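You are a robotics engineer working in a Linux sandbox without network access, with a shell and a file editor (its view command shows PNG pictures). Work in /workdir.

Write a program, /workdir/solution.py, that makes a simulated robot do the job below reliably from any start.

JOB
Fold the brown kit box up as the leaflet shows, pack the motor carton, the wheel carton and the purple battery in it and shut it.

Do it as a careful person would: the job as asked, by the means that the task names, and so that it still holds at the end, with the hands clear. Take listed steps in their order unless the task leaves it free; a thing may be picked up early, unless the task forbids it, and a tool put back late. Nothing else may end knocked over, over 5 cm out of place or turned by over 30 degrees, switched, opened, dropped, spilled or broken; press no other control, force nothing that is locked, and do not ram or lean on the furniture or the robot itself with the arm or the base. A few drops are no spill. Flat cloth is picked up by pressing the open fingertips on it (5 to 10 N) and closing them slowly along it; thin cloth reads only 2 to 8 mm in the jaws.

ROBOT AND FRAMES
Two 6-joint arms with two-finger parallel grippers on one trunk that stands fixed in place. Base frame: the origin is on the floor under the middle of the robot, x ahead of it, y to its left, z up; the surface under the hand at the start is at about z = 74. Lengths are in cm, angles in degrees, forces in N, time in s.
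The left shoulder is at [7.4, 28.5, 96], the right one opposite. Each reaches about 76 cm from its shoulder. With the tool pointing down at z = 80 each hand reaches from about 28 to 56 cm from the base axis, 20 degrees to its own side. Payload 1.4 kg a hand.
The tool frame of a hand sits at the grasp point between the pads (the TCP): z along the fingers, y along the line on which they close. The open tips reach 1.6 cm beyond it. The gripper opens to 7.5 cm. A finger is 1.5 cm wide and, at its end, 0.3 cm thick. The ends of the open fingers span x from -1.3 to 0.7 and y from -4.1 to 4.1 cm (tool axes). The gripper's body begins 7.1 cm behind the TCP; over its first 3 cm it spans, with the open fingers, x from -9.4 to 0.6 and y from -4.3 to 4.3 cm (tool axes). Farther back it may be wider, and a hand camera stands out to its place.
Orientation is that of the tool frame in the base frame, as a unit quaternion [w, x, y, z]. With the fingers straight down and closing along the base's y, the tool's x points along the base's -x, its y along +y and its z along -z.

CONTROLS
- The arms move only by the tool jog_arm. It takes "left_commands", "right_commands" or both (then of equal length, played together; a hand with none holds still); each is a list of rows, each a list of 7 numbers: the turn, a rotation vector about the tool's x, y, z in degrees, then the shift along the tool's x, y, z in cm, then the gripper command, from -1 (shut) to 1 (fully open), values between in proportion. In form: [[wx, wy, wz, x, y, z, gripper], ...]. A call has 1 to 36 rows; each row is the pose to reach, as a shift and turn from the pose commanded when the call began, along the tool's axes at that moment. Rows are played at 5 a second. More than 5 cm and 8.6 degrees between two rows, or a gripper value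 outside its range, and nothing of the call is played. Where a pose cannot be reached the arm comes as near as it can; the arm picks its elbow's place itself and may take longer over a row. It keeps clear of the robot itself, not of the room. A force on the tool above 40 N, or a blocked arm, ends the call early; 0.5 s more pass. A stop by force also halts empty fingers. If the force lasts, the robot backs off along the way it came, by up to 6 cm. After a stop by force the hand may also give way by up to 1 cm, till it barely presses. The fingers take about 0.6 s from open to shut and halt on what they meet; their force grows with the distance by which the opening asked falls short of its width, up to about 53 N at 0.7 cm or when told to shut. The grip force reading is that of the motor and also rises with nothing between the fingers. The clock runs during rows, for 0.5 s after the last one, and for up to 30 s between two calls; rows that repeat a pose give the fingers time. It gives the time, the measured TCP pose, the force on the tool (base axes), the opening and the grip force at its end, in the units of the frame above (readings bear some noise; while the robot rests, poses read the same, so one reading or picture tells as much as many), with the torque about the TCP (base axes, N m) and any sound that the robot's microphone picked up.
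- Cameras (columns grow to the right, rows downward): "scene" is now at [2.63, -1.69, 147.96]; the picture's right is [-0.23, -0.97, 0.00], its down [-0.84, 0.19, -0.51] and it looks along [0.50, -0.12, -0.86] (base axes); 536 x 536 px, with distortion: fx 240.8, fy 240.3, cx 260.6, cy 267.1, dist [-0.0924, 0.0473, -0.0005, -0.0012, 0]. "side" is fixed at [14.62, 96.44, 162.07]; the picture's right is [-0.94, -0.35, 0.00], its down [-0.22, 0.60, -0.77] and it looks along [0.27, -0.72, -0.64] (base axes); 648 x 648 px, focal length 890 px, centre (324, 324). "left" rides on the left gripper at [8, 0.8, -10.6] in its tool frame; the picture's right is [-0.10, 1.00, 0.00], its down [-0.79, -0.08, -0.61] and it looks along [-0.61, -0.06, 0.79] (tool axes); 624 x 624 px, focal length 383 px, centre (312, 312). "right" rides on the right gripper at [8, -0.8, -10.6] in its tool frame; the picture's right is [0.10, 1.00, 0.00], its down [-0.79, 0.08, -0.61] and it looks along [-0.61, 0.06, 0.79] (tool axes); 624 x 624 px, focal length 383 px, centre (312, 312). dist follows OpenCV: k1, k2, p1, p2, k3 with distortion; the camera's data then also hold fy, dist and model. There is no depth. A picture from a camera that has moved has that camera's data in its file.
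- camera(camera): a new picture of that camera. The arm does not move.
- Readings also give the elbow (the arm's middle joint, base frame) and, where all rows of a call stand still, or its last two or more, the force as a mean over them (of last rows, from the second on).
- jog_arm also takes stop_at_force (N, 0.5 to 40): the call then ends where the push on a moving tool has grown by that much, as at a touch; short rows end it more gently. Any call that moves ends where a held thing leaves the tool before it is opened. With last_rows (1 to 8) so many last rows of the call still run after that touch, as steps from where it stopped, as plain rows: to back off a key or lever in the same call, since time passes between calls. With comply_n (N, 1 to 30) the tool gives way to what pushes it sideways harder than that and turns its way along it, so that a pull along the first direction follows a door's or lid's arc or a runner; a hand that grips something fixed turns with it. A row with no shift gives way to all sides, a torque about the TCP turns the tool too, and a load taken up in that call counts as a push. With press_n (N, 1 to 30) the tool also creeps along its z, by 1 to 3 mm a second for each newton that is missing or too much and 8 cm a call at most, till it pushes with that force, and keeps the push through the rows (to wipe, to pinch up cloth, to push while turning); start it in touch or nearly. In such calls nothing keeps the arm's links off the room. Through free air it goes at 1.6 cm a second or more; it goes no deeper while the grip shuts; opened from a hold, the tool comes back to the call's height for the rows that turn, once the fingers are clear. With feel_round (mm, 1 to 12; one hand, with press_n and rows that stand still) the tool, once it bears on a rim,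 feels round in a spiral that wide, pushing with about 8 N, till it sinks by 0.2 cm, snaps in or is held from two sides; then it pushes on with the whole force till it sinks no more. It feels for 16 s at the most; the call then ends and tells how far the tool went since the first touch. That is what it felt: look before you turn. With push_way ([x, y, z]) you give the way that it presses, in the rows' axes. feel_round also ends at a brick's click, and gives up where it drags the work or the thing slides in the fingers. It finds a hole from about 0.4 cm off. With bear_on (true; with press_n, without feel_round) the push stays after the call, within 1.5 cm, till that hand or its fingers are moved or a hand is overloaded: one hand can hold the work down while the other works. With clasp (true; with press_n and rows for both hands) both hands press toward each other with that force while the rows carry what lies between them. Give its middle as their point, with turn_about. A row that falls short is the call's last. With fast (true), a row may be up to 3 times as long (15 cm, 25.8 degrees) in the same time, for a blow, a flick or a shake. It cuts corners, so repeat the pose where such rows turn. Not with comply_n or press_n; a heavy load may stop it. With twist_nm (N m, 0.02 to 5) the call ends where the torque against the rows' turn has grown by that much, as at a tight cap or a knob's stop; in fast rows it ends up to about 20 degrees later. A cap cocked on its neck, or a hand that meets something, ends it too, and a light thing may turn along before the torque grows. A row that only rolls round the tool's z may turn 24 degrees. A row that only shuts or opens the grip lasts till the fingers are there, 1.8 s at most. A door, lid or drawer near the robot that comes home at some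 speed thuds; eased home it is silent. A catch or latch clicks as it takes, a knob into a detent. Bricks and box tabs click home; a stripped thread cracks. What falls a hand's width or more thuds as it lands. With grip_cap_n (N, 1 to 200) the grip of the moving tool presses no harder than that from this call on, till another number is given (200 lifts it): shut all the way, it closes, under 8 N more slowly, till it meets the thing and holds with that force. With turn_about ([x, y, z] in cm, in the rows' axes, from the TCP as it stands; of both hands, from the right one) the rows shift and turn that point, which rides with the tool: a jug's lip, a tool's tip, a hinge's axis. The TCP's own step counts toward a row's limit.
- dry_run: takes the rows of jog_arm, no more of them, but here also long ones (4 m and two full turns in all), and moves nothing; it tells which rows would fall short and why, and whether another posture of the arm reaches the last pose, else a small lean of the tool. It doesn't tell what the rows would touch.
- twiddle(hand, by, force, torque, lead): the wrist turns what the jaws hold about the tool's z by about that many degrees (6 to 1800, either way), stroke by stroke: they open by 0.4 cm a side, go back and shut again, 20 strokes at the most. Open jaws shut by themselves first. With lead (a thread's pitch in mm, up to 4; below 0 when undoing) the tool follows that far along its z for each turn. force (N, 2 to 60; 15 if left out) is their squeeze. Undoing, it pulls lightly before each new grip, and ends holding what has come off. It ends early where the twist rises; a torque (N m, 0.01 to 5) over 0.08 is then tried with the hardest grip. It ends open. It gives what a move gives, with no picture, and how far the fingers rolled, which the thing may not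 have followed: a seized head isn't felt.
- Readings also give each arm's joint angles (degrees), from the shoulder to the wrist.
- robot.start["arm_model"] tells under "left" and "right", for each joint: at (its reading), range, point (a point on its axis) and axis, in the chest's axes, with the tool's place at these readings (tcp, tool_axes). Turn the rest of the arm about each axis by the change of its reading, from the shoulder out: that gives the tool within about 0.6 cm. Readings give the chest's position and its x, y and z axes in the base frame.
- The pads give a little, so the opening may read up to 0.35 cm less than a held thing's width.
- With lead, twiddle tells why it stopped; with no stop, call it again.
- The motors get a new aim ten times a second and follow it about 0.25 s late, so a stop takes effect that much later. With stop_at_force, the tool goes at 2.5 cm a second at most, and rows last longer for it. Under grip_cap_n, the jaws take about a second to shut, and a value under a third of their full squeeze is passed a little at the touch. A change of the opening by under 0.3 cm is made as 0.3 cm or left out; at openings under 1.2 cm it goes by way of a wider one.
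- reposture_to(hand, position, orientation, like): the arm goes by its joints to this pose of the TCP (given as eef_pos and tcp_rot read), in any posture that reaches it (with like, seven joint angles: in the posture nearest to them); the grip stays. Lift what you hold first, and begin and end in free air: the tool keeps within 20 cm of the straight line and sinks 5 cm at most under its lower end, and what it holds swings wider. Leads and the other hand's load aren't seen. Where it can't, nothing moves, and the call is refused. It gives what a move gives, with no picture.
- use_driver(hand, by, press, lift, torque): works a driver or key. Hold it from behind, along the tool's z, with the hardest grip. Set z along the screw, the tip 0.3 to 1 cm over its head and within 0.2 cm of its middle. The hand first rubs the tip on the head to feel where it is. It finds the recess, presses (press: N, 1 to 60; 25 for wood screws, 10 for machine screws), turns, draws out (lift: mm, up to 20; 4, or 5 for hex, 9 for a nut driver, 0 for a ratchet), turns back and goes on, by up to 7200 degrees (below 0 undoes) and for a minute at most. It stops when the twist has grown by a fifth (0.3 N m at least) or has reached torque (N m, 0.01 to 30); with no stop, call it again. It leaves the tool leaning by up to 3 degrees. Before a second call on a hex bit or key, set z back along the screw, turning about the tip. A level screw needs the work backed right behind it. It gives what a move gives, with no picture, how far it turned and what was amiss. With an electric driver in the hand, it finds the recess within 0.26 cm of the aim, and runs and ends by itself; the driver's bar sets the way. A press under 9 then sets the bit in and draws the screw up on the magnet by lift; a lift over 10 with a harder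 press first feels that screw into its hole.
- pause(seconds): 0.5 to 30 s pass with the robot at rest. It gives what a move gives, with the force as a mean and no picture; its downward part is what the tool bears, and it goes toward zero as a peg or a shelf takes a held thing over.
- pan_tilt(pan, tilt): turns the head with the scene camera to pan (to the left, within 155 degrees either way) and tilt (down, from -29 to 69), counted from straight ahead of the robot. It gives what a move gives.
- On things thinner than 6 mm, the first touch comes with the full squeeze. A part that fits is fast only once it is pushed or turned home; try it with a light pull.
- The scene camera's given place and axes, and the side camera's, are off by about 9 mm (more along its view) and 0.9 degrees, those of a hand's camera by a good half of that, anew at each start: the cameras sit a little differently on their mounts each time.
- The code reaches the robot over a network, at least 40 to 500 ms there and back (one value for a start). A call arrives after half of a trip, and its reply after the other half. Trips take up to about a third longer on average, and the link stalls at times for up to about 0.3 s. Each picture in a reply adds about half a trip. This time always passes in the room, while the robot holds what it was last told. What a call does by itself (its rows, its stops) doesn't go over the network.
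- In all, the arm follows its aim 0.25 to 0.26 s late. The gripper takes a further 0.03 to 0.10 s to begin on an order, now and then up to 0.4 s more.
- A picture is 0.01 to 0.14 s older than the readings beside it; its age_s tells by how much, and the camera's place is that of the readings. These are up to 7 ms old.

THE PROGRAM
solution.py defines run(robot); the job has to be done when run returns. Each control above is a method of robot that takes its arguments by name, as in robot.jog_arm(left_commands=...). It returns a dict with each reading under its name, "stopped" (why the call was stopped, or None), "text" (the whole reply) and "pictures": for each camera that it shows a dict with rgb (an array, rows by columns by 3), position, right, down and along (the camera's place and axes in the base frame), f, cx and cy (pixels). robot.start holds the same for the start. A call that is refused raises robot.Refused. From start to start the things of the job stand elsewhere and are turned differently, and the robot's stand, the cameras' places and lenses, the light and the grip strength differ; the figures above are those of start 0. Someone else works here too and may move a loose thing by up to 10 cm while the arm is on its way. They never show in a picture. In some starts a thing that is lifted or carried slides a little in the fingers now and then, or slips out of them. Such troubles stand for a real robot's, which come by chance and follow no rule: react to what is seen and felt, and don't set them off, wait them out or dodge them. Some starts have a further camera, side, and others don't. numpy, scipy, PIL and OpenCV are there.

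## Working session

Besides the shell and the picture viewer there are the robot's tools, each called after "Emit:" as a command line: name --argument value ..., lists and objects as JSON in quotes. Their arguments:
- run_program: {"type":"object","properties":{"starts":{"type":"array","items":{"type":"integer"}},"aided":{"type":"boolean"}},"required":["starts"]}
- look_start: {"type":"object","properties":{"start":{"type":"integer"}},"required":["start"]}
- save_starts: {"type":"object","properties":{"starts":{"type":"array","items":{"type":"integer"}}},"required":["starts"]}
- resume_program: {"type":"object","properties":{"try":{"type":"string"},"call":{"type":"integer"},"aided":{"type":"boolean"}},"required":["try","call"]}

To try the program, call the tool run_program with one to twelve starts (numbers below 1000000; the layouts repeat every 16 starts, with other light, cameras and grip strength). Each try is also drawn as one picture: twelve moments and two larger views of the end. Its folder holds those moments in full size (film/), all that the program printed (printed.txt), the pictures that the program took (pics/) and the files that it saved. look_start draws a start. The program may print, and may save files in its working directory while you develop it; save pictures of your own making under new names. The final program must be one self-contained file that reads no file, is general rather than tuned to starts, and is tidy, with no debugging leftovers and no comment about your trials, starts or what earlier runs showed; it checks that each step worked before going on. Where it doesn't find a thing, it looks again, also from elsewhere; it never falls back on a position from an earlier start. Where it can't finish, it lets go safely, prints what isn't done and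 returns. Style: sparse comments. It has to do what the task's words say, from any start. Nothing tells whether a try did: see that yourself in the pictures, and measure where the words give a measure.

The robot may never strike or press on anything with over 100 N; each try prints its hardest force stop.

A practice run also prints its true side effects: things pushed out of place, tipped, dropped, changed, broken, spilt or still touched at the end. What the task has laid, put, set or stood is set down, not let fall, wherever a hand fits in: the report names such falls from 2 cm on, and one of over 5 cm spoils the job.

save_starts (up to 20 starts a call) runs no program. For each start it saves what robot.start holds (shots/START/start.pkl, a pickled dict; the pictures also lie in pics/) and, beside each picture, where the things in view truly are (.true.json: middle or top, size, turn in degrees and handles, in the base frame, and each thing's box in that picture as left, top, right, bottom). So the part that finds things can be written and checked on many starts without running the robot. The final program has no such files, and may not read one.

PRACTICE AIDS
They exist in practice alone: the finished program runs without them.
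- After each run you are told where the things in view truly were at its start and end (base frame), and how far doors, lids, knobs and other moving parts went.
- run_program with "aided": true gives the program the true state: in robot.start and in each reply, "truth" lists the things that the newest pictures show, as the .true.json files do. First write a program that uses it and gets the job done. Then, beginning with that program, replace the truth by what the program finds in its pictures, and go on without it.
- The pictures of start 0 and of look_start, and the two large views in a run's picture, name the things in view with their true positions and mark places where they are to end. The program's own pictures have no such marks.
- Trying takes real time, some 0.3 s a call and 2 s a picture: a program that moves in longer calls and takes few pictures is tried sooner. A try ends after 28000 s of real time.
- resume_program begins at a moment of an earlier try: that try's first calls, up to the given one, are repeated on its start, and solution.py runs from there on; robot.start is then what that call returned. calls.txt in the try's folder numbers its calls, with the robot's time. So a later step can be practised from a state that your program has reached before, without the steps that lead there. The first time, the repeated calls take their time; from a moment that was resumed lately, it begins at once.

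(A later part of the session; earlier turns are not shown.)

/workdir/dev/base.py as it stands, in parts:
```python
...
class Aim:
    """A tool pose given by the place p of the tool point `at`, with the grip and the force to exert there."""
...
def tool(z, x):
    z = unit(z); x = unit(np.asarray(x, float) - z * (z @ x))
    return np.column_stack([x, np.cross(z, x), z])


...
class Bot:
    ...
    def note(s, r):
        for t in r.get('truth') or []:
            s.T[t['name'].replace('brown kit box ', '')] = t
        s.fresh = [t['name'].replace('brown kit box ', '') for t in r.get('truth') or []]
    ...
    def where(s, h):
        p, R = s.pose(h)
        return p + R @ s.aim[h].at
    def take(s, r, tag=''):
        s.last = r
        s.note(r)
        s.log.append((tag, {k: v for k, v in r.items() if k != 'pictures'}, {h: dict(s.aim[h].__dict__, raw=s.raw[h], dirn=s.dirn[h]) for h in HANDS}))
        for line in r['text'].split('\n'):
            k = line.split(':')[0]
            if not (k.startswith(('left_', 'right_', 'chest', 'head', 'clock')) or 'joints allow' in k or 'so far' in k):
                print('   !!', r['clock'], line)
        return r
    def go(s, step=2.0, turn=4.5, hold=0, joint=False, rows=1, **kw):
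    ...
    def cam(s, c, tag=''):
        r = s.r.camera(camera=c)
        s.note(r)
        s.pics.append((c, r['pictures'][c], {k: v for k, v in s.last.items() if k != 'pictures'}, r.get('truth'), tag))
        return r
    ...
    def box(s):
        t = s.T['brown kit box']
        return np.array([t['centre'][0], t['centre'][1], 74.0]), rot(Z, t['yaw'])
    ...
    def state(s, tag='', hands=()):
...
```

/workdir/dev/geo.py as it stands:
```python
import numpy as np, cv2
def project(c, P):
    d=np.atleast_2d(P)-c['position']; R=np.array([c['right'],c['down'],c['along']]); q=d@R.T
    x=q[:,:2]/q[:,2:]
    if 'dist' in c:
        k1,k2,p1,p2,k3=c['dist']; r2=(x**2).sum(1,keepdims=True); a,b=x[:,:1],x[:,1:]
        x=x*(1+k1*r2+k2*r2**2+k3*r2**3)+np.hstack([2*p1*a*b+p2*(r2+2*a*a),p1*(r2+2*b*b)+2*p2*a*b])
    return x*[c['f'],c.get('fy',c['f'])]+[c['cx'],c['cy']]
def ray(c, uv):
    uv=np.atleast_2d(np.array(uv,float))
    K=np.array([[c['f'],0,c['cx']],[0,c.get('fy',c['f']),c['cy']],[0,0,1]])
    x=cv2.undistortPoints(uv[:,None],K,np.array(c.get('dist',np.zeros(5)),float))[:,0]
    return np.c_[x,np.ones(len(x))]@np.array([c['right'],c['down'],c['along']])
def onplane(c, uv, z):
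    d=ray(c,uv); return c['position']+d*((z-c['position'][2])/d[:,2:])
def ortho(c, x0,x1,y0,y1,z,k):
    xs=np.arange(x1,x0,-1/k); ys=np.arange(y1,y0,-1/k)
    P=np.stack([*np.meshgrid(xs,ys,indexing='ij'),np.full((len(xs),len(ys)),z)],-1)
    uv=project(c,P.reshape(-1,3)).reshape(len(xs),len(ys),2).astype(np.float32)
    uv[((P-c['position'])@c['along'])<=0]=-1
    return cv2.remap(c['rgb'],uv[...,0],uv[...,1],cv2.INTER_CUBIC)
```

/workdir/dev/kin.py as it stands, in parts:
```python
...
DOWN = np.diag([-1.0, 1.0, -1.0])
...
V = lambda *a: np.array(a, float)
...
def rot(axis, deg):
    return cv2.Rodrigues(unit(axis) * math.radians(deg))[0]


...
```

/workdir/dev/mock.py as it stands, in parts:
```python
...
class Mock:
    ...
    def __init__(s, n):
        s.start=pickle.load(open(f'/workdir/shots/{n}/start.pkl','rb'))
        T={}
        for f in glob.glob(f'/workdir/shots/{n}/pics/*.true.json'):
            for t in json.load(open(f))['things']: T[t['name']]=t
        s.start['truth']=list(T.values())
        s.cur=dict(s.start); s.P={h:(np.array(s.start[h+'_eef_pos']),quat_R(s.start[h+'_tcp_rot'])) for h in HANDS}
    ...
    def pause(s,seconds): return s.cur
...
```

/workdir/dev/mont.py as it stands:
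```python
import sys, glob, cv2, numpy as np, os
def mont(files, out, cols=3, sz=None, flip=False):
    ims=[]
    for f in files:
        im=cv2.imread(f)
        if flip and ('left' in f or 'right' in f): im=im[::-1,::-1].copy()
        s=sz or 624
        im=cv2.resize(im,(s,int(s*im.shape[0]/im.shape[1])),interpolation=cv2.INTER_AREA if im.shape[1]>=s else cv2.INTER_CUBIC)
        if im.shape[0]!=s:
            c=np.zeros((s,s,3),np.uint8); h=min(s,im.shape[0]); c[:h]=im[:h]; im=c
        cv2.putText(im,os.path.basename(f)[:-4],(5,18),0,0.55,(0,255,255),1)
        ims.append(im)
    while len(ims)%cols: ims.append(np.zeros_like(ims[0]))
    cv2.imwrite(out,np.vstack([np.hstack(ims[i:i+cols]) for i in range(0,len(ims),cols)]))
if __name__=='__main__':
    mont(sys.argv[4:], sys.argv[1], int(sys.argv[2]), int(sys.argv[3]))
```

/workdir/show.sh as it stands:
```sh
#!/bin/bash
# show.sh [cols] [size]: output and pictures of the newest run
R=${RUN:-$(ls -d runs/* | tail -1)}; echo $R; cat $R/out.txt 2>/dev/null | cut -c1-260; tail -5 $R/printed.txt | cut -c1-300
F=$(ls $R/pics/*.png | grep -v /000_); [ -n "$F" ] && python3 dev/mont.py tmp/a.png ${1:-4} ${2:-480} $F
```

View /workdir/tmp/a.png

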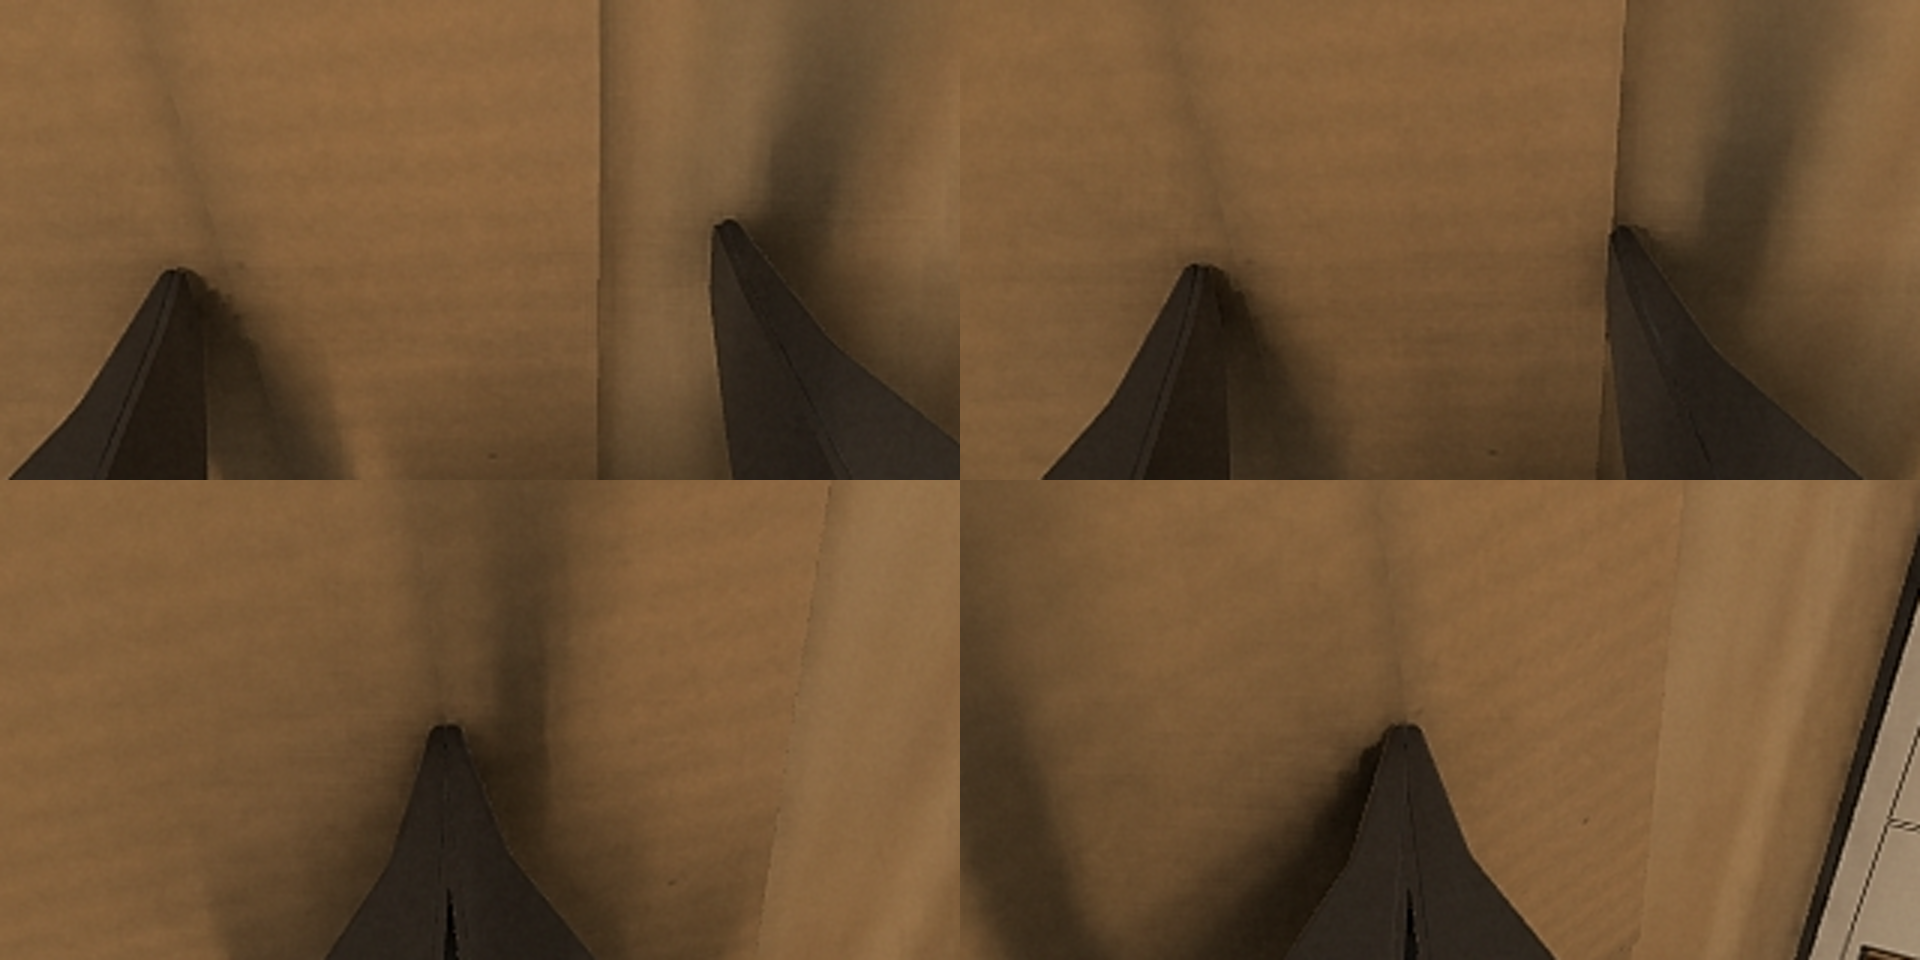

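```bash
cd /workdir; cat > tmp/o.py <<'EOF'
import sys,pickle,json,glob; sys.path.insert(0,'dev')
from geo import *
ims=[]
for n in range(16):
    s=pickle.load(open(f'shots/{n}/start.pkl','rb')); c=s['pictures']['scene']
    k=3.6; im=ortho(c,5,95,-60,70,74,k)[...,::-1].copy()
    px=lambda x,y:(int((70-y)*k),int((95-x)*k))
    for x in range(20,90,10): cv2.line(im,px(x,-60),px(x,-56),(0,255,255),1); cv2.line(im,px(x,70),px(x,66),(0,255,255),1)
    T={}
    for f in glob.glob(f'shots/{n}/pics/*.true.json'):
        for t in json.load(open(f))['things']: T[t['name']]=t
    t=T['brown kit box']; a=np.radians(t['yaw']); B=np.array([[np.cos(a),-np.sin(a)],[np.sin(a),np.cos(a)]])
    P=np.array([(-14,-14),(-8.8,-14),(-8.8,-18.8),(8.8,-18.8),(8.8,-14),(14,-14),(14,13.6),(12.5,14),(12.5,29),(8,33.7),(-8,33.7),(-12.5,29),(-12.5,14),(-14,13.6)])@B.T+t['centre'][:2]
    cv2.polylines(im,[np.array([px(*p) for p in P])],True,(0,255,0),1)
    cv2.line(im,px(16,43),px(16,-43),(255,0,0),1)
    cv2.putText(im,str(n),(20,20),0,0.7,(0,0,255),2); ims.append(im)
cv2.imwrite('tmp/a.png',np.vstack([np.hstack(ims[i:i+4]) for i in range(0,16,4)]))
EOF
python3 tmp/o.py
```

```text
(no output)
```

View /workdir/tmp/a.png

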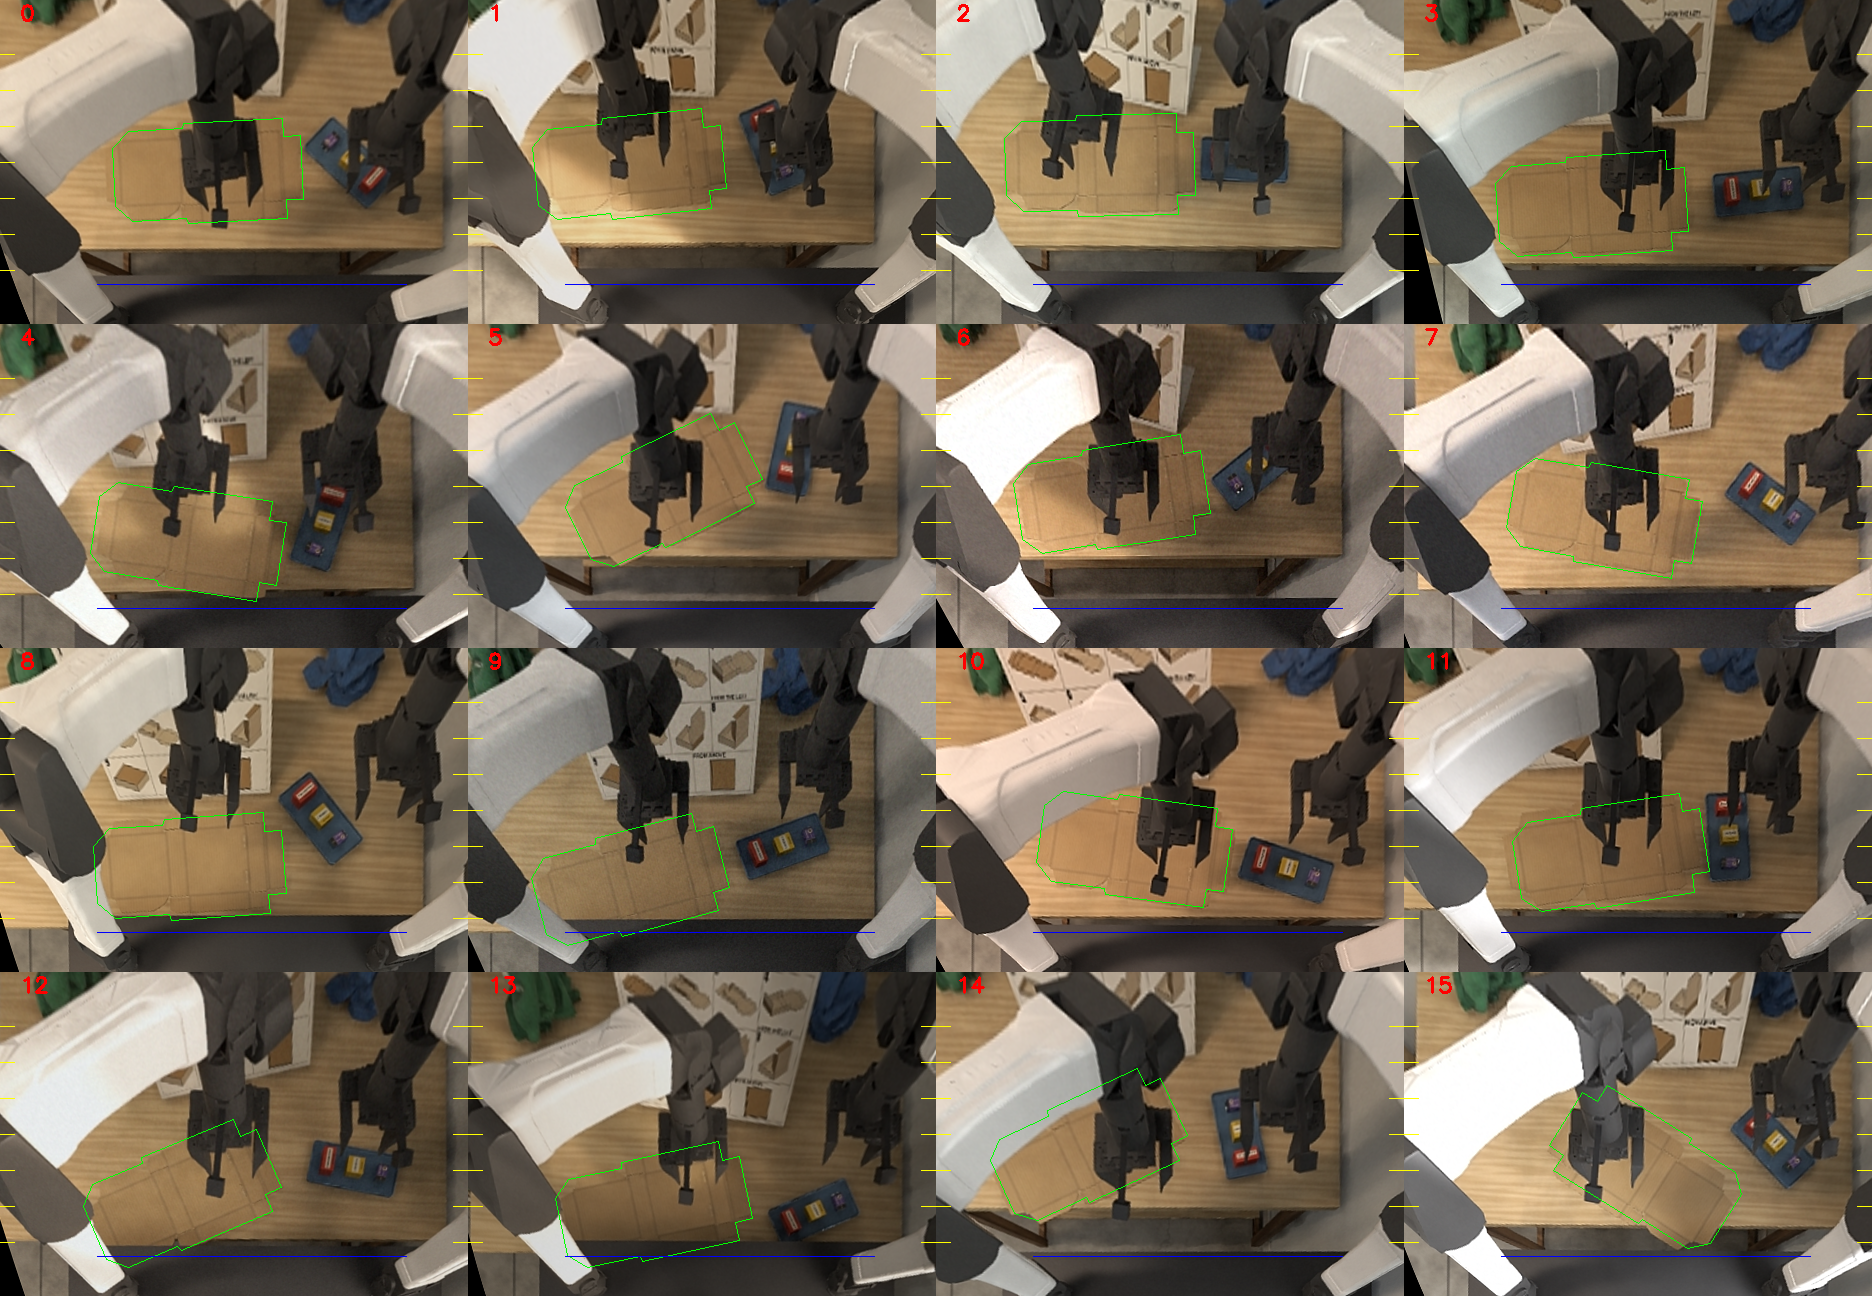

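```bash
cd /workdir; cat > dev/e8.py <<'EOF'
def exp(b):
    o, B = b.box()
    R = B @ tool(V(0.1, -0.1, -1), -X)
    p = o + B @ V(0, 4, 0.3)
    b.go(left=Aim(p + 6 * Z, R, 7.5), right=Aim(V(30, -30, 95), DOWN), joint=True)
    R2 = B.T @ R
    b.go(left=[Aim(p, R, 7.5), Aim(p, R, 7.5, (0, 0, -10))], hold=1, step=1)
    p2 = V(39.5, 18, 74.3)
    b.go(left=Aim(p2, R2, 7.5, (-3, 0, -10)), hold=1, step=1); b.state('dragged', ['left'])
    b.go(left=[Aim(p2, R2, 7.5), Aim(p2 + 4 * Z, R2, 7.5)], hold=1); b.state('up', ['left'])
    b.cam('scene')
    o, B = b.box()
    P = lambda u, v, w: o + B @ V(u, v, w)
    RR = lambda f: B @ rot(Y, f) @ tool(V(0, -0.15, -1), Y)
    def I(u, w, f, g, F=0, shut=False):
        return Aim(P(-u, 0, w), RR(f), g, (0, 0, -F), V(0, g / 2, 1.6), shut)
    g = 7.0
    b.go(left=I(8, 5, 0, g))
    b.go(left=[I(8, 1.5, -12, g), I(8, 0.3, -12, g), I(8, 0.3, -12, g, 12)], hold=1, step=0.7); b.state('down', ['left'])
    z = b.where('left')[2] - 74
    b.go(left=I(8, z, -12, 5.6, 12, True), hold=8, grip_cap_n=7); b.state('pinch', ['left'])
    b.cam('left')
    for f in (-8, -4, 0, 4, 8, 14, 20, 28):
        b.go(left=I(8, z, f, b.last['left_finger_gap'], 12, True), turn=2); b.state(f'roll {f}', ['left'])
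        if f in (4, 28): b.cam('left')
    b.go(left=I(8, z, 28, 7.5, 12), hold=2, grip_cap_n=200); b.state('released', ['left'])
    b.take(b.r.pause(seconds=5)); b.state('after 5 s', [])
    b.cam('left')
EOF
cat dev/kin.py dev/base.py dev/e8.py > solution.py; python3 dev/mock.py 6; tail -1 tmp/out.txt
```

```text
mock ok 35.00000000000001
[35] after 5 s: box [48.2, 13.8, 74.1] 9 t0 | 
```

Emit:
run_program --starts '[6]' --aided true

```text
start 6: the program ran to its end; ended at 42 s after 22 calls; force stops 0; side effects: kit box is still touched; picture: runs/012_start6/film.png
truly, at the start (base frame, cm): brown kit box middle [48.2, 13.8, 74.1], turned 9.0 degrees; motor carton middle [59.6, -24.6, 75.9], turned -139.0 degrees; brown kit box inside top [48.1, 13.9, 74.3], turned 9.0 degrees; wheel carton middle [55.0, -18.7, 75.6], turned -139.0 degrees; purple battery middle [50.3, -12.9, 75.2], turned -144.0 degrees; brown kit box left side middle [36.7, 12.0, 74.1], turned to 0.0 degrees (shut 90.0, open 0.0); brown kit box left back ear middle [35.1, 22.9, 74.1], turned to 0.0 degrees (shut 90.0, open 0.0); brown kit box left front ear middle [38.4, 0.9, 74.1], turned to -0.0 degrees (shut 90.0, open 0.0); blue parts tray middle [55.0, -18.7, 74.6], turned -141.0 degrees; brown kit box back wall middle [46.5, 24.7, 74.1], turned to -0.0 degrees (shut 90.0, open 0.0); brown kit box front wall middle [49.8, 2.8, 74.1], turned to -0.0 degrees (shut 90.0, open 0.0); brown kit box inner wall middle [50.6, -2.6, 74.1], turned to 0.0 degrees (shut 90.0, open 0.0); brown kit box left lid wing middle [34.4, 33.9, 74.1], turned to 0.0 degrees (shut 90.0, open 0.0); brown kit box wall top middle [50.2, 0.1, 74.1], turned to -0.0 degrees (shut 90.0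, open 0.0); brown kit box lid middle [44.9, 35.1, 74.1], turned to 0.0 degrees (shut 90.0, open 0.0); brown kit box right side middle [59.6, 15.5, 74.1], turned to 0.0 degrees (shut 90.0, open 0.0)
truly, at the end (base frame, cm): brown kit box middle [42.6, 14.1, 74.1], turned 8.0 degrees; motor carton middle [59.6, -24.6, 75.9], turned -139.0 degrees; brown kit box inside top [42.6, 14.3, 74.3], turned 8.0 degrees; wheel carton middle [55.0, -18.7, 75.6], turned -139.0 degrees; purple battery middle [50.3, -12.9, 75.2], turned -144.0 degrees; brown kit box left side middle [31.2, 12.5, 74.3], turned to 4.7 degrees (shut 90.0, open 0.0); brown kit box left back ear middle [29.6, 23.4, 74.3], turned to 0.1 degrees (shut 90.0, open 0.0); brown kit box left front ear middle [32.8, 1.3, 74.3], turned to -0.0 degrees (shut 90.0, open 0.0); brown kit box back wall middle [41.0, 25.1, 74.1], turned to 0.1 degrees (shut 90.0, open 0.0); brown kit box front wall middle [44.2, 3.1, 74.2], turned to 0.0 degrees (shut 90.0, open 0.0); brown kit box wall top middle [44.6, 0.4, 74.2], turned to 0.0 degrees (shut 90.0, open 0.0); brown kit box left lid wing middle [29.0, 34.3, 74.2], turned to 0.0 degrees (shut 90.0, open 0.0); brown kit box inner wall middle [45.0, -2.2, 74.2], turned to 0.0 degrees (shut 90.0, open 0.0); brown kit box right side middle [54.1, 15.8, 74.2], turned to 0.1 degrees (shut 90.0, open 0.0); brown kit box lid middle [39.5, 35.5, 74.2], turned to -0.1 degrees (shut 90.0, open 0.0); brown kit box right back ear middle [52.5, 26.7, 74.2], turned to 0.1 degrees (shut 90.0, open 0.0)
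truly, parts that move: brown kit box left side turns from 90 (shut) to 0 (open) degrees: 0 at the start, 0 to 20.7 on the way, 4.7 at the end; brown kit box left back ear turns from 90 (shut) to 0 (open) degrees: 0 at the start, 0 to 0.1 on the way, 0.1 at the end; brown kit box left front ear turns from 90 (shut) to 0 (open) degrees: -0 at the start, -0 to -0 on the way, -0 at the end; brown kit box back wall turns from 90 (shut) to 0 (open) degrees: -0 at the start, -0 to 0.1 on the way, 0.1 at the end; brown kit box front wall turns from 90 (shut) to 0 (open) degrees: -0 at the start, -0 to 0.1 on the way, 0 at the end; brown kit box inner wall turns from 90 (shut) to 0 (open) degrees: 0 at the start, 0 to 0 on the way, 0 at the end; brown kit box left lid wing turns from 90 (shut) to 0 (open) degrees: 0 at the start, 0 to 0 on the way, 0 at the end; brown kit box wall top turns from 90 (shut) to 0 (open) degrees: -0 at the start, -0 to -0 on the way, 0 at the end
```

```bash
cd /workdir; ./show.sh
```

```text
runs/012_start6
[10] dragged: box [43.7, 14.5, 74.1] 9 t0 |  | l at [-2.6  4.3  0.5] err [1.  0.1 0.2] F [-4.1  0.1 -8.5] gap 7.48
[12] up: box [43.6, 14.5, 74.2] 9 t0 |  | l at [-3.6  4.1  4.5] err [-0.1 -0.   0.2] F [ 0.1  0.1 -0.3] gap 7.51
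[21] down: box [43.6, 14.5, 74.1] 9 t0 |  | l at [-8.5  0.4  0.2] err [-0.5  0.4 -0.1] F [  2.3   0.1 -17. ] gap 7.21
[24] pinch: box [43.5, 14.5, 74.1] 9 t0 | left side 2 | l at [-8.7  0.4  0.2] err [-0.8  0.5 -0. ] F [  2.7  -0.3 -16.3] gap 6.02
[25] roll -8: box [43.5, 14.5, 74.1] 9 t0 | left side 6 | l at [-8.4  0.4  0.2] err [-0.5  0.4 -0. ] F [  2.4  -0.2 -18.1] gap 6.02
[26] roll -4: box [43.5, 14.5, 74.1] 9 t0 | left side 11 | l at [-8.4  0.5  0.2] err [-0.5  0.5 -0. ] F [  1.3  -0.2 -16.4] gap 6.02
[27] roll 0: box [43.5, 14.5, 74.1] 9 t0 | left side 15 | l at [-8.3  0.5  0.2] err [-0.4  0.5 -0. ] F [  0.9  -0.2 -16.1] gap 6.02
[28] roll 4: box [43.5, 14.5, 74.1] 9 t0 | left side 18 | l at [-8.3  0.5  0.1] err [-0.4  0.5 -0.1] F [  0.5  -0.2 -16. ] gap 6.02
[30] roll 8: box [43.5, 14.5, 74.1] 9 t0 | left side 21 | l at [-8.2  0.5  0.1] err [-0.3  0.5 -0.1] F [  0.1  -0.4 -14.3] gap 6.02
[32] roll 14: box [43.2, 14.3, 74.1] 9 t0 | left side 5 | l at [-7.3  0.6 -0.1] err [ 0.3  0.5 -0.3] F [ -0.6  -0.8 -11.3] gap 4.0
[33] roll 20: box [42.9, 14.2, 74.1] 8 t0 | left side 5 | l at [-7.3  0.6 -0.3] err [-0.1  0.5 -0.5] F [-0.1 -0.6 -9.4] gap 2.05
[34] roll 28: box [42.6, 14.1, 74.1] 8 t0 | left side 5 | l at [-7.3  0.7 -0.6] err [-0.4  0.6 -0.8] F [ 0.8 -0.6 -8.6] gap 0.0
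[36] released: box [42.6, 14.1, 74.1] 8 t0 | left side 5 | l at [-8.2  0.4  0. ] err [-1.3  0.3 -0.2] F [  1.3   0.3 -10.7] gap 7.4
[42] after 5 s: box [42.6, 14.1, 74.1] 8 t0 | left side 5
```

```bash
cd /workdir; cat > dev/e9.py <<'EOF'
def exp(b):
    for k in range(3):
        o, B = b.box()
        if o[0] < 41: break
        R = B @ tool(V(0.1, -0.1, -1), -X)
        p = o + B @ V(2, 4, 0.3)
        b.go(left=Aim(p + 4 * Z, R, 7.5), right=Aim(V(35, -25, 95), DOWN), joint=k == 0)
        b.go(left=[Aim(p, R, 7.5), Aim(p, R, 7.5, (0, 0, -5))], hold=1, step=1)
        p2 = p + V(39.5 - o[0], 0, 0)
        b.go(left=Aim(p2, R, 7.5, (-2, 0, -5)), hold=1, step=1); b.state('dragged', ['left'])
        b.go(left=[Aim(p2, R, 7.5), Aim(p2 + 4 * Z, R, 7.5)], hold=1); b.state('up', ['left'])
    o, B = b.box()
    P = lambda u, v, w: o + B @ V(u, v, w)
    RL = B @ tool(V(0.35, -0.3, -1), -Y)
    RR = B @ tool(V(0.3, 0.6, -1), -X - 0.8 * Y)
    L = lambda u, w: Aim(P(-u, 5, w), RL)
    b.go(left=L(15, 5))
    b.go(right=Aim(P(3, -7.5, 6), RR), joint=True)
    b.go(right=[Aim(P(3, -7.5, 0.3), RR), Aim(P(3, -7.5, 0.3), RR, F=(0, 0, -18))], hold=1, step=1); b.state(f'hold', ['right'])
    b.go(left=[L(16, 2), L(15.5, -2.2), L(14, -2.2)], step=1); b.state('below', ['left'])
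    b.go(left=[L(13.3, -2), L(12.5, -0.5)], step=0.5); b.state('lift', ['left'])
    for u, w in ((12, 0), (11.5, 0.5), (11, 1.0), (10.5, 1.3)):
        b.go(left=L(u, w), step=0.5); b.state('lift', ['left'])
    b.cam('left')
    b.go(left=L(15, 0.8), step=1, hold=2); b.state('released', ['left'])
    r = 3.5
    for a in (90, 110, 130, 150, 170):
        b.go(left=[L(13, 0.7), L(11, 1.2), L(9.3, 3.0)], step=1)
        b.go(left=L(8.8 + r * np.cos(np.radians(a)), r * np.sin(np.radians(a)) + 0.5), step=0.5, hold=2); b.state(f'a {a}', ['left'])
        if a == 130: b.cam('left')
        b.go(left=[L(9.3, 3.6), L(12, 2), L(15, 0.8)], step=1.5); b.state('released', [])
        b.take(b.r.pause(seconds=5)); b.state('after 5 s', [])
    b.take(b.r.pause(seconds=30)); b.state('after 30 s', [])
    b.cam('left')
EOF
cat dev/kin.py dev/base.py dev/e9.py > solution.py; python3 dev/mock.py 6; tail -1 tmp/out.txt
```

```text
mock ok 89.9
[90] after 30 s: box [48.2, 13.8, 74.1] 9 t0 | 
```

Emit:
run_program --starts '[6]' --aided true

```text
start 6: the program ran to its end; ended at 24 s after 13 calls; force stops 0; side effects: none; picture: runs/013_start6/film.png
truly, at the start (base frame, cm): brown kit box middle [48.2, 13.8, 74.1], turned 9.0 degrees; motor carton middle [59.6, -24.6, 75.9], turned -139.0 degrees; brown kit box inside top [48.1, 13.9, 74.3], turned 9.0 degrees; wheel carton middle [55.0, -18.7, 75.6], turned -139.0 degrees; purple battery middle [50.3, -12.9, 75.2], turned -144.0 degrees; brown kit box left side middle [36.7, 12.0, 74.1], turned to 0.0 degrees (shut 90.0, open 0.0); brown kit box left back ear middle [35.1, 22.9, 74.1], turned to 0.0 degrees (shut 90.0, open 0.0); brown kit box left front ear middle [38.4, 0.9, 74.1], turned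 to -0.0 degrees (shut 90.0, open 0.0); blue parts tray middle [55.0, -18.7, 74.6], turned -141.0 degrees; brown kit box back wall middle [46.5, 24.7, 74.1], turned to -0.0 degrees (shut 90.0, open 0.0); brown kit box front wall middle [49.8, 2.8, 74.1], turned to -0.0 degrees (shut 90.0, open 0.0); brown kit box inner wall middle [50.6, -2.6, 74.1], turned to 0.0 degrees (shut 90.0, open 0.0); brown kit box left lid wing middle [34.4, 33.9, 74.1], turned to 0.0 degrees (shut 90.0, open 0.0); brown kit box wall top middle [50.2, 0.1, 74.1], turned to -0.0 degrees (shut 90.0, open 0.0); brown kit box lid middle [44.9, 35.1, 74.1], turned to 0.0 degrees (shut 90.0, open 0.0); brown kit box right side middle [59.6, 15.5, 74.1], turned to 0.0 degrees (shut 90.0, open 0.0)
truly, at the end (base frame, cm): brown kit box middle [40.7, 14.7, 74.2], turned 10.0 degrees; motor carton middle [59.6, -24.6, 75.9], turned -139.0 degrees; brown kit box inside top [40.7, 14.8, 74.3], turned 10.0 degrees; wheel carton middle [55.0, -18.7, 75.6], turned -139.0 degrees; purple battery middle [50.3, -12.9, 75.2], turned -144.0 degrees; brown kit box back wall middle [38.8, 25.6, 74.2], turned to 0.0 degrees (shut 90.0, open 0.0); brown kit box right side middle [52.1, 16.6, 74.2], turned to 0.1 degrees (shut 90.0, open 0.0); brown kit box right back ear middle [50.2, 27.5, 74.2], turned to 0.1 degrees (shut 90.0, open 0.0); brown kit box left side middle [29.3, 12.7, 74.2], turned to 0.1 degrees (shut 90.0, open 0.0); brown kit box left back ear middle [27.4, 23.5, 74.2], turned to 0.2 degrees (shut 90.0, open 0.0); brown kit box front wall middle [42.6, 3.7, 74.2], turned to -0.0 degrees (shut 90.0, open 0.0); brown kit box lid middle [37.0, 36.0, 74.2], turned to -0.0 degrees (shut 90.0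, open 0.0); brown kit box wall top middle [43.1, 1.0, 74.2], turned to -0.0 degrees (shut 90.0, open 0.0); brown kit box right lid wing middle [47.3, 38.1, 74.2], turned to 0.1 degrees (shut 90.0, open 0.0); brown kit box right front ear middle [54.0, 5.6, 74.2], turned to -0.0 degrees (shut 90.0, open 0.0); brown kit box left lid wing middle [26.5, 34.4, 74.2], turned to 0.0 degrees (shut 90.0, open 0.0)
truly, parts that move: brown kit box left side turns from 90 (shut) to 0 (open) degrees: 0 at the start, 0 to 0.1 on the way, 0.1 at the end; brown kit box left back ear turns from 90 (shut) to 0 (open) degrees: 0 at the start, 0 to 0.2 on the way, 0.2 at the end; brown kit box left front ear turns from 90 (shut) to 0 (open) degrees: -0 at the start, -0 to -0 on the way, -0 at the end; brown kit box back wall turns from 90 (shut) to 0 (open) degrees: -0 at the start, -0 to -0 on the way, 0 at the end; brown kit box front wall turns from 90 (shut) to 0 (open) degrees: -0 at the start, -0 to -0 on the way, -0 at the end; brown kit box inner wall turns from 90 (shut) to 0 (open) degrees: 0 at the start, 0 to 0 on the way, 0 at the end; brown kit box left lid wing turns from 90 (shut) to 0 (open) degrees: 0 at the start, 0 to 0 on the way, 0 at the end; brown kit box wall top turns from 90 (shut) to 0 (open) degrees: -0 at the start, -0 to -0 on the way, -0 at the end
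```

```bash
cd /workdir; ./show.sh
```

```text
runs/013_start6
[9] dragged: box [43.5, 14.5, 74.1] 10 t0 |  | l at [-1.3  4.3  0.6] err [0.7 0.3 0.3] F [-2.8 -0.4 -4.5] gap 7.48
[11] up: box [43.5, 14.5, 74.1] 10 t0 |  | l at [-1.7  4.3  4.4] err [0.3 0.3 0.1] F [-0.4 -0.8  0.2] gap 7.51
[16] dragged: box [41.5, 14.5, 74.1] 10 t0 |  | l at [0.9 4.5 0.6] err [0.8 0.1 0.3] F [-2.9 -0.2 -3.6] gap 7.48
[18] up: box [41.4, 14.6, 74.2] 10 t0 |  | l at [0.4 4.5 4.5] err [0.3 0.2 0.2] F [-0.3 -0.7  0.6] gap 7.51
[22] dragged: box [40.7, 14.7, 74.2] 10 t0 |  | l at [1.4 4.2 0.6] err [0.6 0.1 0.3] F [-2.6 -0.  -4.4] gap 7.48
[24] up: box [40.7, 14.7, 74.2] 10 t0 |  | l at [1.1 4.4 4.4] err [0.3 0.3 0.1] F [-0.2 -0.7 -0. ] gap 7.51
FAILED unreachable left [25.05964282 17.0193161  79.        ] [ 21.79900765 -15.24411762 172.64366528  -1.89108826  86.32699164
 119.89297581]
```

```bash
cd /workdir; cat > dev/e10.py <<'EOF'
def exp(b):
    b.cam('scene')
    o, B = b.box()
    P = lambda u, v, w: o + B @ V(u, v, w)
    RL = B @ tool(V(0.3, 0.3, -1), -Y)
    RR = B @ tool(V(0.1, -0.3, -1), Y - X)
    L = lambda u, w: Aim(P(-u, -5, w), RL)
    b.go(left=Aim(P(4, 7.5, 6), RR), right=L(15, 10), joint=True)
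    b.go(left=[Aim(P(4, 7.5, 0.3), RR), Aim(P(4, 7.5, 0.3), RR, F=(0, 0, -18))], hold=1, step=1); b.state(f'hold', ['left'])
    b.go(right=[L(16, 2), L(15.5, -2.2), L(14, -2.2)], step=1); b.state('below', ['right'])
    b.go(right=[L(13.3, -2), L(12.5, -0.5)], step=0.5); b.state('lift', ['right'])
    b.cam('right')
    for u, w in ((12, 0.3), (11.5, 0.8), (11, 1.2), (10.5, 1.5)):
        b.go(right=L(u, w), step=0.5); b.state('lift', ['right'])
    b.cam('right')
    b.go(right=L(15, 0.8), step=1, hold=2); b.state('released', ['right'])
    r = 3.5
    for a in (90, 110, 130, 150, 170):
        b.go(right=[L(13, 0.7), L(11, 1.2), L(9.3, 3.0)], step=1)
        b.go(right=L(8.8 + r * np.cos(np.radians(a)), r * np.sin(np.radians(a)) + 0.5), step=0.5, hold=2); b.state(f'a {a}', ['right'])
        if a == 130: b.cam('right')
        b.go(right=[L(9.3, 3.6), L(12, 2), L(15, 0.8)], step=1.5); b.state('released', [])
        b.take(b.r.pause(seconds=5)); b.state('after 5 s', [])
    b.take(b.r.pause(seconds=30)); b.state('after 30 s', [])
    b.cam('right')
EOF
cat dev/kin.py dev/base.py dev/e10.py > solution.py; python3 dev/mock.py 7; tail -1 tmp/out.txt
```

```text
mock ok 57.800000000000004
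[58] after 30 s: box [40.4, 7.0, 74.1] -10 t0 | 
```

Emit:
resume_program --try "013_start6" --call 12 --aided true

```text
start 6: the program ran to its end; ended at 142 s after 35 calls; force stops 0; side effects: kit box is still touched; picture: runs/014_start6/film.png
truly, at the start (base frame, cm): brown kit box middle [48.2, 13.8, 74.1], turned 9.0 degrees; motor carton middle [59.6, -24.6, 75.9], turned -139.0 degrees; brown kit box inside top [48.1, 13.9, 74.3], turned 9.0 degrees; wheel carton middle [55.0, -18.7, 75.6], turned -139.0 degrees; purple battery middle [50.3, -12.9, 75.2], turned -144.0 degrees; brown kit box left side middle [36.7, 12.0, 74.1], turned to 0.0 degrees (shut 90.0, open 0.0); brown kit box left back ear middle [35.1, 22.9, 74.1], turned to 0.0 degrees (shut 90.0, open 0.0); brown kit box left front ear middle [38.4, 0.9, 74.1], turned to -0.0 degrees (shut 90.0, open 0.0); blue parts tray middle [55.0, -18.7, 74.6], turned -141.0 degrees; brown kit box back wall middle [46.5, 24.7, 74.1], turned to -0.0 degrees (shut 90.0, open 0.0); brown kit box front wall middle [49.8, 2.8, 74.1], turned to -0.0 degrees (shut 90.0, open 0.0); brown kit box inner wall middle [50.6, -2.6, 74.1], turned to 0.0 degrees (shut 90.0, open 0.0); brown kit box left lid wing middle [34.4, 33.9, 74.1], turned to 0.0 degrees (shut 90.0, open 0.0); brown kit box wall top middle [50.2, 0.1, 74.1], turned to -0.0 degrees (shut 90.0, open 0.0); brown kit box lid middle [44.9, 35.1, 74.1], turned to 0.0 degrees (shut 90.0, open 0.0); brown kit box right side middle [59.6, 15.5, 74.1], turned to 0.0 degrees (shut 90.0, open 0.0)
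truly, at the end (base frame, cm): brown kit box middle [41.6, 14.3, 74.1], turned 15.0 degrees; motor carton middle [59.6, -24.6, 75.9], turned -139.0 degrees; brown kit box inside top [41.6, 14.4, 74.3], turned 15.0 degrees; wheel carton middle [55.0, -18.7, 75.6], turned -139.0 degrees; purple battery middle [50.3, -12.9, 75.2], turned -144.0 degrees; brown kit box back wall middle [38.8, 25.0, 74.1], turned to 0.1 degrees (shut 90.0, open 0.0); brown kit box left front ear middle [33.3, 0.4, 74.2], turned to 0.1 degrees (shut 90.0, open 0.0); brown kit box left side middle [30.4, 11.3, 74.1], turned to -0.1 degrees (shut 90.0, open 0.0); brown kit box right back ear middle [50.0, 27.8, 74.2], turned to 1.3 degrees (shut 90.0, open 0.0); brown kit box right side middle [52.8, 17.2, 74.2], turned to 0.1 degrees (shut 90.0, open 0.0); brown kit box lid middle [36.1, 35.2, 74.2], turned to -0.1 degrees (shut 90.0, open 0.0); brown kit box left back ear middle [27.6, 22.0, 74.1], turned to 0.1 degrees (shut 90.0, open 0.0); brown kit box right lid wing middle [46.2, 38.2, 74.2], turned to 0.1 degrees (shut 90.0, open 0.0); brown kit box front wall middle [44.4, 3.5, 74.2], turned to 0.1 degrees (shut 90.0, open 0.0); brown kit box wall top middle [45.1, 0.9, 74.2], turned to 0.1 degrees (shut 90.0, open 0.0); brown kit box left lid wing middle [25.8, 32.8, 74.2], turned to 0.0 degrees (shut 90.0, open 0.0)
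truly, parts that move: brown kit box left side turns from 90 (shut) to 0 (open) degrees: 0 at the start, -0.1 to 3.8 on the way, -0.1 at the end; brown kit box left back ear turns from 90 (shut) to 0 (open) degrees: 0 at the start, 0 to 0.2 on the way, 0.1 at the end; brown kit box left front ear turns from 90 (shut) to 0 (open) degrees: -0 at the start, -0 to 0.1 on the way, 0.1 at the end; brown kit box back wall turns from 90 (shut) to 0 (open) degrees: -0 at the start, -0 to 4.1 on the way, 0.1 at the end; brown kit box front wall turns from 90 (shut) to 0 (open) degrees: -0 at the start, -0 to 0.2 on the way, 0.1 at the end; brown kit box inner wall turns from 90 (shut) to 0 (open) degrees: 0 at the start, 0 to 0.1 on the way, 0.1 at the end; brown kit box left lid wing turns from 90 (shut) to 0 (open) degrees: 0 at the start, 0 to 0 on the way, 0 at the end; brown kit box wall top turns from 90 (shut) to 0 (open) degrees: -0 at the start, -0 to 0.1 on the way, 0.1 at the end
```

```bash
cd /workdir; ./show.sh
```

```text
runs/014_start6
[35] hold: box [40.7, 14.7, 74.1] 10 t0 |  | l at [3.5 7.3 0.3] err [-0.5 -0.2 -0. ] F [  0.    0.6 -16.5] gap 0.0
[39] below: box [40.7, 14.7, 74.1] 10 t0 |  | r at [-14.2  -5.4  -2.1] err [-0.2 -0.4  0.1] F [ 0.4  0.3 -1.5] gap 0.0
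[41] lift: box [40.7, 14.6, 74.2] 10 t0 | left side 2 | r at [-14.   -5.8  -1.3] err [-1.5 -0.9 -0.8] F [ 1.  -0.4  1.5] gap 0.0
[42] lift: box [40.7, 14.6, 74.3] 10 t1 | back wall 1, left side 2, right back ear 1 | r at [-14.   -5.8  -0.9] err [-2.  -0.9 -1.2] F [ 1.5 -0.5  2.1] gap 0.0
[43] lift: box [40.8, 14.6, 74.5] 11 t2 | back wall 2, left side 3, right back ear 2 | r at [-14.   -5.8  -0.6] err [-2.4 -1.1 -1.4] F [ 2.  -0.3  1.8] gap 0.0
[44] lift: box [40.9, 14.5, 74.6] 11 t3 | back wall 3, left side 3, right back ear 3 | r at [-13.8  -6.   -0.4] err [-2.6 -1.4 -1.6] F [2.1 0.  2.5] gap 0.0
[45] lift: box [41.0, 14.5, 74.7] 12 t4 | back wall 4, left side 4, right back ear 4 | r at [-13.9  -5.9  -0.1] err [-3.  -1.5 -1.6] F [3.3 0.5 1.4] gap 0.0
[47] released: box [41.0, 14.5, 74.1] 12 t0 | left side 1, right back ear 1 | r at [-15.7  -4.9   0.5] err [-0.3 -0.7 -0.3] F [-0.3  0.2 -0. ] gap 0.0
[52] a 90: box [41.6, 14.2, 74.1] 15 t0 | left side 1, right back ear 1 | r at [-10.7  -3.8   3.5] err [-0.8 -0.3 -0.5] F [ 0.3 -0.2  0.7] gap 0.0
[54] released: box [41.6, 14.2, 74.1] 15 t0 | right back ear 1
[59] after 5 s: box [41.6, 14.2, 74.1] 15 t0 | right back ear 1
[63] a 110: box [41.6, 14.2, 74.1] 15 t0 | right back ear 1 | r at [-9.2 -4.   3.9] err [-0.4 -0.4  0.1] F [ 0.3  0.2 -0.3] gap 0.0
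[66] released: box [41.6, 14.2, 74.1] 15 t0 | right back ear 1
[71] after 5 s: box [41.6, 14.2, 74.1] 15 t0 | right back ear 1
[76] a 130: box [41.6, 14.2, 74.1] 15 t0 | left side 1, right back ear 1 | r at [-8.1 -4.1  3.3] err [-0.4 -0.4  0.1] F [-0.1  0.1 -0.1] gap 0.0
[78] released: box [41.6, 14.2, 74.2] 15 t0 | right back ear 1
[84] after 5 s: box [41.6, 14.2, 74.1] 15 t0 | right back ear 1
[89] a 150: box [41.6, 14.2, 74.1] 15 t0 | right back ear 1 | r at [-7.4 -4.3  2.3] err [-0.5 -0.5  0.1] F [ 0.2  0.2 -0.6] gap 0.0
[92] released: box [41.6, 14.2, 74.1] 15 t0 | right back ear 1
[97] after 5 s: box [41.6, 14.2, 74.1] 15 t0 | right back ear 1
[103] a 170: box [41.6, 14.3, 74.1] 15 t0 | right back ear 1 | r at [-7.  -4.4  1.3] err [-0.4 -0.5  0.2] F [ 0.2  0.2 -0.9] gap 0.0
[105] released: box [41.6, 14.3, 74.1] 15 t0 | right back ear 1
[111] after 5 s: box [41.6, 14.3, 74.1] 15 t0 | right back ear 1
[141] after 30 s: box [41.6, 14.3, 74.1] 15 t0 | right back ear 1
```

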